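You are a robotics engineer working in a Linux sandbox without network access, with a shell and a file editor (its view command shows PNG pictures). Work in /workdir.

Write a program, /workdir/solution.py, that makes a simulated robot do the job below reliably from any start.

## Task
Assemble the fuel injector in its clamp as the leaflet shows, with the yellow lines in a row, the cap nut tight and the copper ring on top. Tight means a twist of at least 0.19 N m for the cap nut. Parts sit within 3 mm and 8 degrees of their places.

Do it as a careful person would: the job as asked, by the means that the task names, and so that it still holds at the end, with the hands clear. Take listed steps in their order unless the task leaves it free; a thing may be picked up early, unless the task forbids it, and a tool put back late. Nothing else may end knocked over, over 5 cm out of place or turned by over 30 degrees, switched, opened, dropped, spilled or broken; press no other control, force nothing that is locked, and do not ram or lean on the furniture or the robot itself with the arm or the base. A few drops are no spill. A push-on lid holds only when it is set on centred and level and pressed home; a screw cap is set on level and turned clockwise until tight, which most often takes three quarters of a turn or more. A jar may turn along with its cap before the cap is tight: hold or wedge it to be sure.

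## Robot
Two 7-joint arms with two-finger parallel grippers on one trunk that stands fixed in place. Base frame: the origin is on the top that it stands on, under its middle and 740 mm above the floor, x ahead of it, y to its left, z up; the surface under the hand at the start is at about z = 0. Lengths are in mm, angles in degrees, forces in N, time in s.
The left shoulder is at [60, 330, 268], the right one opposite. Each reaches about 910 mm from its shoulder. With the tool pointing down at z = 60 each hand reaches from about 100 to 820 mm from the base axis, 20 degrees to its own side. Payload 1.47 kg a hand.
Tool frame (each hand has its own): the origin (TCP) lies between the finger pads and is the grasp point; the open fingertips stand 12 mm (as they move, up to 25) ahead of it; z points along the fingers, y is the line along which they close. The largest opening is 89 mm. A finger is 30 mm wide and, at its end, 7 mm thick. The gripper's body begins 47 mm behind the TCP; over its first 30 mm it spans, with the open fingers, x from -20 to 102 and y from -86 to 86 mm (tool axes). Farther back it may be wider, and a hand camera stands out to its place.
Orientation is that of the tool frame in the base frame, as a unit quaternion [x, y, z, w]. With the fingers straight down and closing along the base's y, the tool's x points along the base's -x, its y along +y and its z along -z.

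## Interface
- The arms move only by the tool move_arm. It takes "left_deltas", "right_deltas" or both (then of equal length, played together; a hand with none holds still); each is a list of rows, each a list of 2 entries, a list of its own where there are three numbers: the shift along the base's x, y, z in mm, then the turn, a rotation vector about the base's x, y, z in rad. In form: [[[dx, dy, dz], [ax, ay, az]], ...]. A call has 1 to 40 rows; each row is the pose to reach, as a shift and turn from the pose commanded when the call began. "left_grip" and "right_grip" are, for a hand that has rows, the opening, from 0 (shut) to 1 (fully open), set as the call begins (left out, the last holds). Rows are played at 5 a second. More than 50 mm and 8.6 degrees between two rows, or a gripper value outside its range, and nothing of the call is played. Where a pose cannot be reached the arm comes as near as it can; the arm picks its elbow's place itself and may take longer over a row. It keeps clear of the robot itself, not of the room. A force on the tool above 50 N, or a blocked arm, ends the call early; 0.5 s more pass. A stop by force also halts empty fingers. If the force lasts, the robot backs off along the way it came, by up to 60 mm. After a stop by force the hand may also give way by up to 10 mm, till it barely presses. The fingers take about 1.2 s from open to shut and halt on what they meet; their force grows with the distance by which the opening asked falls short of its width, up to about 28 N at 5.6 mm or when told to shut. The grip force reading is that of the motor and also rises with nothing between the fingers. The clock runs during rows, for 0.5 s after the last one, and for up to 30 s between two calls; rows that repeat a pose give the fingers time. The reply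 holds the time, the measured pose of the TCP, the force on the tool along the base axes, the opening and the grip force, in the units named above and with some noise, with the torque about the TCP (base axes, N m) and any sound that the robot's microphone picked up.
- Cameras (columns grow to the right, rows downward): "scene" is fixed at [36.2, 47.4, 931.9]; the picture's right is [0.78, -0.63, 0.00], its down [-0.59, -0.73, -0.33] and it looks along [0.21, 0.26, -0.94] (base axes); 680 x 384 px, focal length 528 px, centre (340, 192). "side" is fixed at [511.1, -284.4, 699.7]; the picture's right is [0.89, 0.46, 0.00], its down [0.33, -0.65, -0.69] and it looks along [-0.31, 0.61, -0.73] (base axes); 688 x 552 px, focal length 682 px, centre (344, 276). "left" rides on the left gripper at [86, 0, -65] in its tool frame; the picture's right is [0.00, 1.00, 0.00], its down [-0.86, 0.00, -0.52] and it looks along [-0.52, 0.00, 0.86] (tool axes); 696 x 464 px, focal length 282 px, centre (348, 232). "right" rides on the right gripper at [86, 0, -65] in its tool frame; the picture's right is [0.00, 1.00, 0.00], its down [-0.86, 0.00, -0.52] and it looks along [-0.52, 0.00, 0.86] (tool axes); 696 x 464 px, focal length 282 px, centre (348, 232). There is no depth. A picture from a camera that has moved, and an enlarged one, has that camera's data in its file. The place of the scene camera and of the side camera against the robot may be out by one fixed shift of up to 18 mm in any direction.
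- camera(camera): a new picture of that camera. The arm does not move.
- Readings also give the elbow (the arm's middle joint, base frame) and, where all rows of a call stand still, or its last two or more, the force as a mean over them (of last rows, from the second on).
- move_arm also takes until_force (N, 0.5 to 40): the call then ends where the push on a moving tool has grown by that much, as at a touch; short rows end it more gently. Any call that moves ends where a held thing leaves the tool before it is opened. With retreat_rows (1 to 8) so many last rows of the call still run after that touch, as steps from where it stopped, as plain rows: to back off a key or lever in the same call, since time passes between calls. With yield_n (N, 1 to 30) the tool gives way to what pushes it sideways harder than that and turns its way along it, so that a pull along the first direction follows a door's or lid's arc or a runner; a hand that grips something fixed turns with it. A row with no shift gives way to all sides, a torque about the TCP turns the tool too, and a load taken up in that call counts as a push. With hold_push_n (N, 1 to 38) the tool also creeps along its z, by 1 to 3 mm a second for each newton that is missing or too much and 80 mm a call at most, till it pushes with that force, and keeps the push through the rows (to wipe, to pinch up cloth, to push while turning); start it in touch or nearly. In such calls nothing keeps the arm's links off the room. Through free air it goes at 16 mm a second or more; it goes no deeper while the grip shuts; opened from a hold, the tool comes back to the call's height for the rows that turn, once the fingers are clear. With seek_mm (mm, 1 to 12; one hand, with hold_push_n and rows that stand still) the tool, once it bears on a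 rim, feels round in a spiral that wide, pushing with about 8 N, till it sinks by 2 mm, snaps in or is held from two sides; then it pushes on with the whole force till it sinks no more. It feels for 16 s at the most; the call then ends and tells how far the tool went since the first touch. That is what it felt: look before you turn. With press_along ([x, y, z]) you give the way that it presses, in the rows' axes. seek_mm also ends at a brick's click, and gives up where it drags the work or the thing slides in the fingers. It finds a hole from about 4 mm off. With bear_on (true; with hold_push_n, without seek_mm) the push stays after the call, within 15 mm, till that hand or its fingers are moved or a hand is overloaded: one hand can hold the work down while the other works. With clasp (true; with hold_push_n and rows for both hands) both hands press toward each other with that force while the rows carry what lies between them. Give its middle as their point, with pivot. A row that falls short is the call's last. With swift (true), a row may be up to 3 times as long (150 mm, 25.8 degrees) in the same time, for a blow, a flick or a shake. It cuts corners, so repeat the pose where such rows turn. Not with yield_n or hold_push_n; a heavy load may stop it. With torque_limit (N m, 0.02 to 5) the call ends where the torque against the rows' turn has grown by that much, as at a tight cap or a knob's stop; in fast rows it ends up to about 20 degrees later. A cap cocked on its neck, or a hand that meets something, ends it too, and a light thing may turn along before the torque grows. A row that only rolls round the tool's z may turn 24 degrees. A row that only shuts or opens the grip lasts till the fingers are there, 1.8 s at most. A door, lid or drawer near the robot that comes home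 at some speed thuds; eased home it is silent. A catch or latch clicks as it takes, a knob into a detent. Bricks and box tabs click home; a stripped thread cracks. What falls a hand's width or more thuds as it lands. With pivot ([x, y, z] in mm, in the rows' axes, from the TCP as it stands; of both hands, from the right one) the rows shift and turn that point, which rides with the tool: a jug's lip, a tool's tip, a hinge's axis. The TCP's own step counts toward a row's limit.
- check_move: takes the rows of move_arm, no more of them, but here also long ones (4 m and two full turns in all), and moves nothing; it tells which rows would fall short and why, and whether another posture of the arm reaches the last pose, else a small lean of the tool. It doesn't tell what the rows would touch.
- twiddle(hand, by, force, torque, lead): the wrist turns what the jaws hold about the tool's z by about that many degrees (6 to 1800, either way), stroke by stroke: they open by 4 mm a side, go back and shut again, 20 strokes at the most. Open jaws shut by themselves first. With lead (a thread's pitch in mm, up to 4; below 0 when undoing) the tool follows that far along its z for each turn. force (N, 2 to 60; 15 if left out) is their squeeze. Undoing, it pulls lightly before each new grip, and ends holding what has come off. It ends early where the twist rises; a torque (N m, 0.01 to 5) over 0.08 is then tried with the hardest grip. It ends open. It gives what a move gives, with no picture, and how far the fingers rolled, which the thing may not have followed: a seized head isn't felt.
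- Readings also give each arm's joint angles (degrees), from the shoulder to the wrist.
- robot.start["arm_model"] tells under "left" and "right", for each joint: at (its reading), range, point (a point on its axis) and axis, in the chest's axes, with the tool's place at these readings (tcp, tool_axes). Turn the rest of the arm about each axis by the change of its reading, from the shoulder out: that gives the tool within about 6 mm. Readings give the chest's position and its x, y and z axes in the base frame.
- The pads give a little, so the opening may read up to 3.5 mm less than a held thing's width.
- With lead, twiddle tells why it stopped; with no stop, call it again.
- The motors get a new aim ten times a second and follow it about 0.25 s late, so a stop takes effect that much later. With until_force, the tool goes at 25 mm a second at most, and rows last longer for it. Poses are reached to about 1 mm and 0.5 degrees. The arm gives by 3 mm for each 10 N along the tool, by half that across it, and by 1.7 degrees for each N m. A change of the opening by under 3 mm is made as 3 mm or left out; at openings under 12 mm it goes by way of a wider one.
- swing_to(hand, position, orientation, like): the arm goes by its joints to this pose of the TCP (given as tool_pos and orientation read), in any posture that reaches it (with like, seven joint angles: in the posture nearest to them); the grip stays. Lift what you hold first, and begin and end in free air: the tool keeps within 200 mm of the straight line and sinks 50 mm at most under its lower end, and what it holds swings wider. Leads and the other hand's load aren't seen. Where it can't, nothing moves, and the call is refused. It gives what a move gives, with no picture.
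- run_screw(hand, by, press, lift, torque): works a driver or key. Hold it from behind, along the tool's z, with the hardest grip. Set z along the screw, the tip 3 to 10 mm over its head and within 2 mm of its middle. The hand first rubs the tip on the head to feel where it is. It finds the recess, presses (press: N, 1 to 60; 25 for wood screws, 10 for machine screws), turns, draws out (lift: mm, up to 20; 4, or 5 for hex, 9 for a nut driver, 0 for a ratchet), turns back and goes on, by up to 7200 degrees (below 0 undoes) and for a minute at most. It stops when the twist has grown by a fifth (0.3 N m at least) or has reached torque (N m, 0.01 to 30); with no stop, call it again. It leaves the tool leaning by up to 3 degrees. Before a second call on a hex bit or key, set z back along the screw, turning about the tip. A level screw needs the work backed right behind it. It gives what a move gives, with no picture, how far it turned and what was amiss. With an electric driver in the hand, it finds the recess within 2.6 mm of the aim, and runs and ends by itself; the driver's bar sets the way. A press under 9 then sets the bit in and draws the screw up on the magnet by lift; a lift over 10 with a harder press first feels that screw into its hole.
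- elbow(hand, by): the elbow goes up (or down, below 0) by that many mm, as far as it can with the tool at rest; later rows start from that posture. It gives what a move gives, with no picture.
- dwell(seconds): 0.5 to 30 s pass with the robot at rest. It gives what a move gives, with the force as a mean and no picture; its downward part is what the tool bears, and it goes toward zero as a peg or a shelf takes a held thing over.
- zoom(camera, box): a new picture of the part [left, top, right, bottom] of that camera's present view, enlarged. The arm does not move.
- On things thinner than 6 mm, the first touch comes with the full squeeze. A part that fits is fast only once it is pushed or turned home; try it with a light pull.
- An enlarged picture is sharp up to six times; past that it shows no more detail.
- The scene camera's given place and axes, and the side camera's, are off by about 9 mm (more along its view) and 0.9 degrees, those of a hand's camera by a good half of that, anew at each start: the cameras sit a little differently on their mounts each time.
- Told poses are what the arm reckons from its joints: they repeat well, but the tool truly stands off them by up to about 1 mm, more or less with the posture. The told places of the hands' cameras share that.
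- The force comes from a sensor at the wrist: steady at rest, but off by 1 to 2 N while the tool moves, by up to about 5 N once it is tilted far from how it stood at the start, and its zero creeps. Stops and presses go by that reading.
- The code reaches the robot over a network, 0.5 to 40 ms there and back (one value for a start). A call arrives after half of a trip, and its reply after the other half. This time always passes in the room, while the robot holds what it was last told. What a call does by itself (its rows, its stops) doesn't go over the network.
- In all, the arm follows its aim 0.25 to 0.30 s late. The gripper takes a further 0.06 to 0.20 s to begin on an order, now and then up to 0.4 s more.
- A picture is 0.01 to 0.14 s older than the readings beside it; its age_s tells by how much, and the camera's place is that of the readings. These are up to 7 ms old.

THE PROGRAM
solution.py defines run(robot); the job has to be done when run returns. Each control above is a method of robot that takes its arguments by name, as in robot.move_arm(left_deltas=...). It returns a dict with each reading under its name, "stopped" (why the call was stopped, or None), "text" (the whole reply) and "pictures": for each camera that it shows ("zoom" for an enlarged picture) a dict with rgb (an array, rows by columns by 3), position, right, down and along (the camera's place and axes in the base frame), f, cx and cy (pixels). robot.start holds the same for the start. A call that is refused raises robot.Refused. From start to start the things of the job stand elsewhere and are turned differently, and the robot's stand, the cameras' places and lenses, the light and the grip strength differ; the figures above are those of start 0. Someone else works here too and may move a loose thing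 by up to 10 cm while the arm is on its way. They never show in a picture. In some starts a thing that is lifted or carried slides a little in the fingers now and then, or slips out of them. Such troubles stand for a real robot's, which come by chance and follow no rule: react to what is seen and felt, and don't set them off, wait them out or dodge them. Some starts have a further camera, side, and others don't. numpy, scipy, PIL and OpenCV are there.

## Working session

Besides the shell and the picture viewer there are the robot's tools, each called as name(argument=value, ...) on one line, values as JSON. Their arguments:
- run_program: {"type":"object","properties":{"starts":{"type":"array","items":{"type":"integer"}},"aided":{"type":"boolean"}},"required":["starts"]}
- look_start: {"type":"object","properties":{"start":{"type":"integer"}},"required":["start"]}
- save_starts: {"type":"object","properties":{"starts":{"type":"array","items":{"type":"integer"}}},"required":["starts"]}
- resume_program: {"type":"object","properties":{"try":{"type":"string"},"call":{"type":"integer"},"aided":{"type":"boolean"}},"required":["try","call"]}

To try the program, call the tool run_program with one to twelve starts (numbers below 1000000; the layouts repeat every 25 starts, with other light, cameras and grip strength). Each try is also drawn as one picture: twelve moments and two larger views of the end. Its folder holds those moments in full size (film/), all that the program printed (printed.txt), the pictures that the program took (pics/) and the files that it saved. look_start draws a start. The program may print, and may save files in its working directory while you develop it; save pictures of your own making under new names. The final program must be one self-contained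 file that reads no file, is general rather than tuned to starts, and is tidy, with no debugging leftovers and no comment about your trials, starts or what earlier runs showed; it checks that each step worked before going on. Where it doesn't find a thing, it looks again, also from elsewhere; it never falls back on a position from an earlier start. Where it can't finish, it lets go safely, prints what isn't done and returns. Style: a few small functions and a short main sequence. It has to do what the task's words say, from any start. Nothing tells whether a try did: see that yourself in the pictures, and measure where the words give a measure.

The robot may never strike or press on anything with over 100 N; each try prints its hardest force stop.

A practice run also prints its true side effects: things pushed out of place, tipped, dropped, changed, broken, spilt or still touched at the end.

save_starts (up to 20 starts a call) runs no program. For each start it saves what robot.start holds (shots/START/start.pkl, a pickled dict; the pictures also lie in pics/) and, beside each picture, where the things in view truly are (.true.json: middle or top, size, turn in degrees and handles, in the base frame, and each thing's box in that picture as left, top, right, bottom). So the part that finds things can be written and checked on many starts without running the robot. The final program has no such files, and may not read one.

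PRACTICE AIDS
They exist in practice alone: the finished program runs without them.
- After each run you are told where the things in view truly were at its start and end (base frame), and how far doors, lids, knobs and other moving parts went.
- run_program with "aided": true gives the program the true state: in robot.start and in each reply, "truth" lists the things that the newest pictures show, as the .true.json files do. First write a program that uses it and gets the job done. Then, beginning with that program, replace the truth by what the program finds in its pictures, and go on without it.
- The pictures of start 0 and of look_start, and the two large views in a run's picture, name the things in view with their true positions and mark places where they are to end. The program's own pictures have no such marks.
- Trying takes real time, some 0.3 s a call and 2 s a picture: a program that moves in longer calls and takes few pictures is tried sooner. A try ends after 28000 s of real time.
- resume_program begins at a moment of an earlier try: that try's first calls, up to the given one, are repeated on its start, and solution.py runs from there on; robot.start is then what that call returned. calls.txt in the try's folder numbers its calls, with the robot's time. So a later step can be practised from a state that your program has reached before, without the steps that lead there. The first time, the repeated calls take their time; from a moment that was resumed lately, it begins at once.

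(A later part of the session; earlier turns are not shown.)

```bash
cd /workdir && ls && cmp solution.py final5.py && echo same && wc -l src/*
```

```text
bm
build.py
dev.py
devhook.py
devlib.py
dl
dr
e1.py
e10.py
e11.py
e12.py
e13.py
e14.py
e15.py
e16.py
e17.py
e18.py
e2.py
e20.py
e21.py
e22.py
e23.py
e24.py
e25.py
e26.py
e27.py
e28.py
e3.py
e30.py
e31.py
e32.py
e33.py
e34.py
e35.py
e36.py
e37.py
e38.py
e39.py
e4.py
e40.py
e41.py
e42.py
e43.py
e44.py
e45.py
e5.py
e50.py
e51.py
e52.py
e53.py
e54.py
e55.py
e56.py
e57.py
e58.py
e6.py
e60.py
e61.py
e62.py
e63.py
e64.py
e65.py
e66.py
e67.py
e68.py
e69.py
e7.py
e70.py
e71.py
e72.py
e73.py
e74.py
e75.py
e76.py
e77.py
e78.py
e79.py
e8.py
e80.py
e81.py
e82.py
e83.py
e84.py
e85.py
e9.py
ed.py
ev
final1.py
final2.py
final3.py
final4.py
final5.py
k1.py
k2.py
kin.py
lg
m0.pkl
m1.pkl
mk
mv.py
o1.txt
o2.txt
o3.txt
par
pics
rp.py
runs
seats.py
sh.py
sheet.py
shots
show.py
solution.py
src
src_final4
start0
t.py
t_main.py
tdrop.py
tdrop2.py
tl.py
tprobe.py
tres.py
tres2.py
tres3.py
v
same
   67 src/a_geom.py
   14 src/b_const.py
  256 src/c_see.py
  207 src/d_hand.py
   84 src/e_map.py
   83 src/f_parts.py
  332 src/g_site.py
  179 src/h_grasp.py
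  270 src/i_job.py
   50 src/j_main.py
 1542 total
```

```bash
cd /workdir && ls runs | tail -20 && cat runs/070_start5007/printed.txt && cat rp.py && cat seats.py
```

```text
066_start155
067_start4000
067_start4005
067_start4013
067_start4019
067_start4021
067_start4024
068_start4019
069_start5001
069_start5003
069_start5008
069_start5011
069_start5016
069_start5022
070_start5002
070_start5007
070_start5009
070_start5014
070_start5019
070_start5023
The injector is assembled and its cap nut is tight.
# offline replay helpers for unaided runs
import dev; dev.load('abcdefghij'); from dev import *
from PIL import Image
class R:
    class Refused(Exception): pass
    def __init__(s,n): s.start=pickle.load(open('/workdir/shots/%d/start.pkl'%(n%25),'rb'))
def files(d,kind): return sorted(glob.glob(f'/workdir/runs/{d}/pics/*_{kind}.json'),key=lambda p:int(p.split('/')[-1].split('_')[0]))
def V(b,p):
    j=json.load(open(p)); j['rgb']=np.array(Image.open(p[:-4]+'png').convert('RGB')); return View(j,b.hand.mount,b.hand.table)
def num(p): return int(p.split('/')[-1].split('_')[0])
def Z(b,*ns): return [V(b,p) for p in files(b.d,'zoom') if num(p) in ns]
def bench(d,xy):
    b=Bench(Hand(R(int(d.split('start')[1])),'left')); h=b.hand; b.d=d
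    b.views=[V(b,p) for p in files(d,'left')[1:8]]; h.table[:]=table_colour(b.views)
    b.body,s=calibrate(BODY,frame([*xy,BODY_TOP]),[V(b,p) for p in files(d,'zoom')[:5]]); print('body',s,h.mount)
    b.hull=Relief.carved(b.views); b.find_fixtures(); b.astray=None; b.take_stock(); b.first_views=b.views
    return b
def resurvey(b,n,index):
    b.mounted=PARTS[:index]; b.views=[V(b,p) for p in [p for p in files(b.d,'left') if num(p)>=n][:7]]; b.hand.table[:]=table_colour(b.views)
    b.hull=Relief.carved(b.views); b.find_fixtures(); b.astray=PARTS[index]; b.take_stock()
def zooms(d,lo=0,hi=9999,z=15):
    for p in sorted(files(d,'zoom')+files(d,'left'),key=num):
        if not lo<=num(p)<=hi: continue
        j=json.load(open(p)); P=np.array(j['position'])
        if 'zoom' in p:
            w,h=Image.open(p[:-4]+'png').size
            v=np.array(j['along'])+(w/2-j['cx'])/j['f']*np.array(j['right'])+(h/2-j['cy'])/j['f']*np.array(j['down'])
            print(num(p),'z%d'%P[2],(P+v*(z-P[2])/v[2]).round()[:2].astype(int),end=' | ')
        else: print(num(p),end=' ')
    print()
# contact sheet of seat close-ups: seats.py RUN
import sys,glob,json,pickle,cv2,numpy as np
rows=[]
for d in sorted(sum((glob.glob(f'runs/{r}*') for r in sys.argv[1:]),[])):
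    s=int(d.split('start')[1]); B=pickle.load(open(f'v/site{s%25}.pkl','rb'))['body'][:3,3]; G=[]; last=-99
    for f in sorted(glob.glob(d+'/pics/*_zoom.json'),key=lambda f:int(f.split('/')[-1].split('_')[0])):
        j=json.load(open(f)); n=int(f.split('/')[-1].split('_')[0]); im=cv2.imread(f[:-4]+'png'); H,W=im.shape[:2]
        ray=np.array(j['along'])+np.array(j['right'])*(W/2-j['cx'])/j['f']+np.array(j['down'])*(H/2-j['cy'])/j['f']; p=np.array(j['position'])
        if min(np.linalg.norm((p+ray*(z-p[2])/ray[2]-B)[:2]) for z in range(55,175,3))<6:
            c=cv2.resize(im[H//2-160:H//2+160,W//2-160:W//2+160],(100,100),interpolation=cv2.INTER_AREA); c=np.uint8((c/255)**0.7*255)
            if n-last<12: G[-1]=c
            else: G.append(c)
            last=n
    G=[g for g in G][-15:]; row=np.hstack(G+[np.zeros((100,100,3),np.uint8)]*(15-len(G))); cv2.putText(row,str(s),(2,12),0,0.45,(0,255,255)); rows.append(row)
cv2.imwrite('v/a.png',np.vstack(rows))
```

```bash
cd /workdir && cat src/i_job.py src/j_main.py
```

```text
def check_hold(hand, grasp):
    excess = hand.width - grasp.width
    if excess < -0.7 * grasp.width:
        hand.load = hand.load[:0]
    if not -2.5 < excess < 2:
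        raise Trouble("it is not held properly")


def pick(bench, part, grasp):
    """Takes the part and lifts it."""
    hand, pose = bench.hand, bench.places[part]
    fingertips = carry(grasp.pick, hand_points(grasp.opening))[:, 2].min()
    hand.grip(grasp.opening)
    bench.travel(grasp.pick, carry(pose, part.shape.solid)[:, 2].max() + 13 - fingertips)
    view = hand.look(carry(pose, part.shape.middle), 60 + part.shape.height / 2)
    seen, share = fit(part.showing(pose), pose, [view], SHIFTS[:2], (1.5, 0.8, 0.5))
    keep("hover", [view]); say(" hover", share, (seen - pose)[:2, 3], hand.polar(grasp.pick), hand.polar(grasp.tool(grasp.goal))[3:], grasp.cost)  #DEV
    if share < 0.45 * part.sure:
        raise Trouble("it is no longer where it was")
    hand.move(grasp.pick, pace=3, until_force=6)
    if hand.pose[2, 3] > grasp.pick[2, 3] + 2:
        raise Trouble("the fingers met something on the way down")
    hand.home_in(grasp.pick)
    hand.grip(0)
    check_hold(hand, grasp)
    off = between(np.eye(4), np.linalg.inv(grasp.pick) @ hand.pose) * [1, 0, 1, 0, 1, 0]
    grasp.held = np.linalg.inv(nudged(np.eye(4), off)) @ grasp.held
    say(" gripped", hand.width, off, hand.read("contact_force"), hand.robot.n); hand.robot.watch(hand, part, grasp.held)  #DEV
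    keep("grip", [hand.look(carry(hand.pose @ grasp.held, part.shape.middle), 90)], tool=hand.pose, held=grasp.held, part=PARTS.index(part))  #DEV
    del bench.places[part]
    bench.searched[part].clear()
    bench.relief, hand.load = bench.chart(), carry(grasp.held, part.shape.rim[0])
    hand.move(raised(grasp.pick, 16), pace=6)
    check_hold(hand, grasp)


def release(bench, part, pose):
    """Lets the part go, so that it comes to rest at the pose, and takes the hand off it."""
    hand = bench.hand
    hand.load = hand.load[:0]
    hand.grip(hand.width + 8)
    bench.places[part], bench.guesses[part] = pose, [pose]
    bench.relief = bench.chart()
    bench.novelty[bench.relief.index(carry(pose, part.shape.solid))] = 1
    bench.withdraw()


def approach(bench, place, above):
    """Brings the held part to so far above the place, the last of the way by feel, in case it has slid."""
    bench.travel(place, above + SLIP)
    if bench.hand.move(raised(place, above), pace=3, until_force=5):
        bench.hand.home_in(raised(place, above))


def set_down(bench, part, grasp, place):
    approach(bench, place, 16)
    bench.hand.move(place, pace=2.5, until_force=4)
    release(bench, part, bench.hand.pose @ grasp.held)


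def slide_clear(bench, part):
    """Slides the part away from whatever is beside it with the shut fingers."""
    hand, ways = bench.hand, shoves(bench, part) if part.slot else []
    push = 8 if part in (DISC, NOZZLE, NUT) else 3
    feel = dict(until_force=10) if ways else dict(hold_push_n=push, press_along=[0, 0, -1])
    hand.grip(0)
    for pose, shift in ways or drags(bench, part):
        if bench.can_reach(pose):
            hand.tried[hand.stance(pose)] += 1
            bench.travel(pose, 16)
            hand.move(raised(pose, -4), pace=2, until_force=3)
            say(" TOUCHED", between(pose, hand.pose)[:3])  #DEV
            hand.move(frame(shift) @ hand.aim, pace=2.5, **feel)
            hand.aim = hand.pose
            hand.robot.camera(camera="left"); say(" DRAGGED", shift, hand.polar(pose), between(pose, hand.pose)[:3], true(part.name))  #DEV
            return


def fetch(bench, part):
    """Finds the part and takes it in a way that suits its seat; if it lies badly, it is first laid elsewhere."""
    for last in (False, False, True):
        bench.locate(part)
        grasp = plan(bench, part, seat_goals(bench, part) + ([] if last else table_goals(bench, part)))
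        if grasp is None:
            slide_clear(bench, part)
            raise Trouble("the fingers could not get round it")
        pick(bench, part, grasp)
        if grasp.goal[2, 3] > BODY_TOP / 2:
            return grasp
        set_down(bench, part, grasp, grasp.tool(grasp.goal))
        say(" RELAID", true(part.name))  #DEV


def lower(hand, part, grasp, place):
    """Lowers the held part to the place. Where it meets a rim, a close fit is felt in and others are tried aside."""
    level, close_fit = raised(hand.aim, place[2, 3] - hand.pose[2, 3]), part in (SLEEVE, SPRING, THRUST)

    def is_in():
        return hand.pose[2, 3] < place[2, 3] + part.slack

    for i in range(5 if close_fit else 10):
        aside = frame(turn(EZ, 137.5 * i) @ EX * (0.3 if close_fit else 0.7) * np.sqrt(i)) @ level
        if i:
            hand.move(raised(aside, hand.pose[2, 3] - aside[2, 3] + 1))
        if not hand.move(aside, pace=2.5, until_force=5) and close_fit and i and not is_in():
            hand.play([hand.aim] * 2, hold_push_n=6, seek_mm=4, press_along=[0, 0, -1])
            say("  seek", hand.reply["text"][-130:].replace("\n", " "))  #DEV
            hand.aim = hand.pose
            hand.play([raised(hand.aim, 0.7)])
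        say("  peck", between(place, hand.pose)[:3], true(part.name))  #DEV
        check_hold(hand, grasp)
        if is_in():
            return
        hand.move(raised(hand.aim, 11), pace=4, until_force=20)
        if hand.reply["stopped"] and part is NUT:
            return  # its thread has caught
    raise Trouble("it would not go in")


def press(hand, home, force):
    """Pushes down toward home with up to that force, steering against the arm's outward give, and eases off."""
    aim, inward = hand.aim, unit((hand.shoulder - home[:3, 3])[:2])
    for _ in range(24):
        felt, miss = np.array(hand.read("contact_force")), between(hand.pose, home)
        if felt[2] > force or miss[2] > 0:
            break
        aim = nudged(aim, [*(0.2 * felt[:2] + 0.7 * miss[:2] + 0.5 * inward), -2, 0, 0, 0])
        hand.play([aim])
        if hand.reply["stopped"]:
            break
        hand.aim = aim
    say("  press", _, -miss[:3], felt, true("dowel pin"))  #DEV
    hand.move(raised(home, -miss[2]), pace=4)


def insert(bench, part, grasp):
    """Sets the held part in its seat; if it does not go in, it is put back."""
    hand, place = bench.hand, grasp.tool(grasp.goal)
    try:
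        approach(bench, place, bench.relief.rise(carry(place, hand.load), 10) + 5)
        check_hold(hand, grasp)
        keep("held", [hand.look(carry(hand.pose @ grasp.held, part.shape.middle), 90)], tool=hand.pose, held=grasp.held, body=bench.body, part=PARTS.index(part)); say(" entry", carry(hand.pose @ grasp.held, part.shape.middle), true(part.name), hand.robot.n)  #DEV
        lower(hand, part, grasp, raised(place, 6) if part in PINS else place)
    except Trouble:
        if len(hand.load):
            set_down(bench, part, grasp, grasp.pick)
        raise
    if part in PINS:
        press(hand, raised(place, -2), 22)
    bench.mounted.append(part)
    release(bench, part, bench.seat(part))


def touch(bench, point):
    """Brings the shut fingers down on the point; gives the tool's pose at the touch."""
    hand = bench.hand
    pose = hand.eased(frame(point + FINGERTIP * EZ, tool_axes(heading(point - hand.shoulder))), hand_points(0))
    hand.grip(0)
    bench.travel(pose, 8)
    hand.home_in(raised(pose, 8))
    if hand.move(raised(pose, -8), pace=1.5, until_force=3):
        raise Trouble("nothing was felt where it should be")
    say("  touch", between(pose, hand.pose)[:3], hand.read("contact_force"), hand.polar(pose)[4])  #DEV
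    return raised(pose, hand.pose[2, 3] - pose[2, 3])


def feel_face(bench):
    """The height of the body's top as the fingertips feel it."""
    pose = touch(bench, bench.body[:3, 3])
    bench.withdraw()
    return carry(pose, [12, 0, FINGERTIP])[2]


def set_upright(bench, pin):
    """Pinches the pin's top from two sides in turn."""
    hand, top = bench.hand, raised(bench.seat(pin), pin.shape.height)
    hand.move(raised(hand.aim, 6))
    hand.grip(17)
    for sides in ((0, 180), (90, -90)):
        poses = [hand.eased(top @ frame((FINGERTIP - 7) * EZ, tool_axes(side)), hand_points(17)) for side in sides]
        pose = min(poses, key=lambda pose: awkwardness(hand, bench.relief, pose, 17))
        bench.travel(pose, 15)
        if hand.move(pose, pace=3, until_force=5):
            hand.home_in(pose)
            hand.grip(0)
            hand.grip(17)
            say("  pinch", true("dowel pin"))  #DEV
        hand.move(raised(pose, 15))


def drive_home(bench, pin):
    """Presses the pin in with the fingertips till it stands out no more than it should."""
    top = carry(bench.seat(pin), 2 * pin.shape.middle)
    for force in (24, 33, 42, 42, 0):
        pose = touch(bench, top)
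        excess = carry(pose, FINGERTIP * EZ)[2] - bench.face - (top[2] - BODY_TOP)
        say("  excess", excess)  #DEV
        if excess < (0.7 if force else 1.5):
            return bench.withdraw()
        press(bench.hand, raised(pose, -excess - 0.5), force)
        set_upright(bench, pin)
    raise Trouble("it would not go home")


def straighten_pins(bench):
    """Sets right each pin that is seen to lean."""
    views = bench.inspect(carry(bench.body, 20 * EZ), 90, 70)
    for pin in PINS:
        pose, share = fit(pin.shape.above(pin.hidden), bench.seat(pin), views, np.eye(6)[:5], (1.5, 0.8, 0.5, 0.4))
        say("  lean", carry(pose - bench.seat(pin), 2 * pin.shape.middle), share, true("dowel pin"))  #DEV
        if share < 0.45 or np.hypot(*carry(pose - bench.seat(pin), 2 * pin.shape.middle)[:2]) > 1.1:
            set_upright(bench, pin)
            drive_home(bench, pin)


def tighten(bench):
    """Screws the cap nut down till the twist is reached."""
    hand = bench.hand
    pose = hand.around(*hand.polar(raised(bench.body, 35))[:3])
    pose = raised(pose, 12 * hand.folded(pose))
    hand.grip(NUT.width + 14)
    bench.travel(pose, 45)
    if not hand.move(pose, pace=5, until_force=6):
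        raise Trouble("the fingers do not go round it")
    hand.home_in(pose)
    for _ in range(5):
        hand.reply = hand.robot.twiddle(hand=hand.name, by=1800, force=25, torque=TIGHT, lead=1.5)
        hand.aim = hand.pose
        say(" twiddle", hand.reply["fingers rolled"], hand.pose[:3, 3], true("cap nut"), true("nozzle"), true("stop disc"), hand.robot.n)  #DEV
        say("   text", hand.reply["text"].replace("\n", " | "))  #DEV
        if "twist" in (hand.reply["stopped"] or ""):
            return bench.withdraw()
    raise Trouble("it did not get tight")


def evidence(bench, part, proud=0):
    """How clearly the part shows in its seat, or at most so far above it: about 1 or more where it is there."""
    hand, seat, shape = bench.hand, bench.seat(part), part.shape
    top = carry(seat, 2 * shape.middle)
    if part in (SLEEVE, SPRING):
        over = [bench.body @ frame(135 * EZ, tool_axes(side)) @ frame(-CAMERA[:3, 3]) for side in range(0, 360, 15)]
        views = bench.pictures([min(over, key=lambda pose: awkwardness(hand, bench.relief, pose, 89))], top, 50)
    else:
        views = bench.inspect(top, 90, 70)
    seat = search(shape.above(part.hidden), [seat], np.outer(range(proud + 1), EZ), views, 0.6)[0][1]
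    pose, share = fit(shape.above(part.hidden), seat, views, SHIFTS[:len(views) + 1], (1.5, 0.8, 0.5))
    face = top + 0.82 * shape.radius * np.array(TURNS)[:, :3, 0]
    colour = np.median([sample(view.colour, view.project(face)[None]) for view in views], (0, 1, 2)) - hand.table
    beneath = STEEL
    if part is THRUST:
        beneath, share = BLUE, share - 0.2  # the rim of the empty bore looks a little like it
    tint = np.subtract(part.colour, beneath)
    keep("set", views, body=bench.body, part=PARTS.index(part)); say(" set", share / part.sure, (pose - seat)[:3, 3], colour[:2].round(2), true(part.name), hand.robot.n)  #DEV
    return share / part.sure * ((colour[:2] - beneath - 0.3 * tint) @ tint >= 0 and np.linalg.norm(pose - seat) < 3)


def mount(bench, part):
    """Takes the part to its seat, makes it fast there and checks it."""
    if part not in bench.mounted:
        if part is DISC:
            straighten_pins(bench)
        insert(bench, part, fetch(bench, part))
    if part in PINS:
        drive_home(bench, part)
    if part is NUT:
        tighten(bench)
    if evidence(bench, part) < 0.7:
        raise Trouble("it does not show in its seat")
    if part is THRUST:
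        bench.face = feel_face(bench)
def let_go(bench):
    """Sets down whatever the fingers still hold, opens them and takes them clear."""
    hand = bench.hand
    if len(hand.load):
        hand.move(raised(hand.aim, -carry(hand.aim, hand.points())[:, 2].min()), pace=4, until_force=4)
        hand.load = hand.load[:0]
    hand.grip(hand.width + 8)
    bench.withdraw()


def look_again(bench, part, attempt):
    """Finds out how things stand after a mishap with the part; after looks in vain, now and then from other places."""
    in_vain = bench.searched[part] or not bench.places
    if bench.places:
        least = 0.7 if part in bench.mounted else 1.15
        seated = evidence(bench, part, proud=7 if part is NUT else 0) > least
        bench.mounted = PARTS[:PARTS.index(part) + int(seated)]
    bench.survey(2 * attempt if in_vain and attempt % 3 == 2 else 0, part)


def persist(bench, part):
    """Mounts the part, trying anew after a mishap; true if it is done."""
    bench.hand.tried.clear()
    for attempt in range(15):
        try:
            if attempt:
                look_again(bench, part, attempt)
            elif not bench.places:
                bench.survey()
            mount(bench, part)
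            return True
        except (Trouble, bench.hand.robot.Refused) as trouble:
            print(f"The {part.name}: {trouble}.")
            say("TROUBLE", part.name, trouble, bench.hand.polar(bench.hand.pose), bench.hand.width, true(part.name), bench.hand.robot.n)  #DEV
            with suppress(Trouble):
                let_go(bench)
    return False


def run(robot):
    robot = Spy(robot)  #DEV
    Hand(robot, "right").park(-16)
    bench = Bench(Hand(robot, "left"))
    for done, part in enumerate(PARTS):
        if not persist(bench, part):
            print("Not mounted:", ", ".join(part.name for part in PARTS[done:]))
            return
    bench.hand.move(raised(bench.hand.aim, 60))
    print("The injector is assembled and its cap nut is tight.")
    say("real", time.time() - T0, robot.n)  #DEV
```

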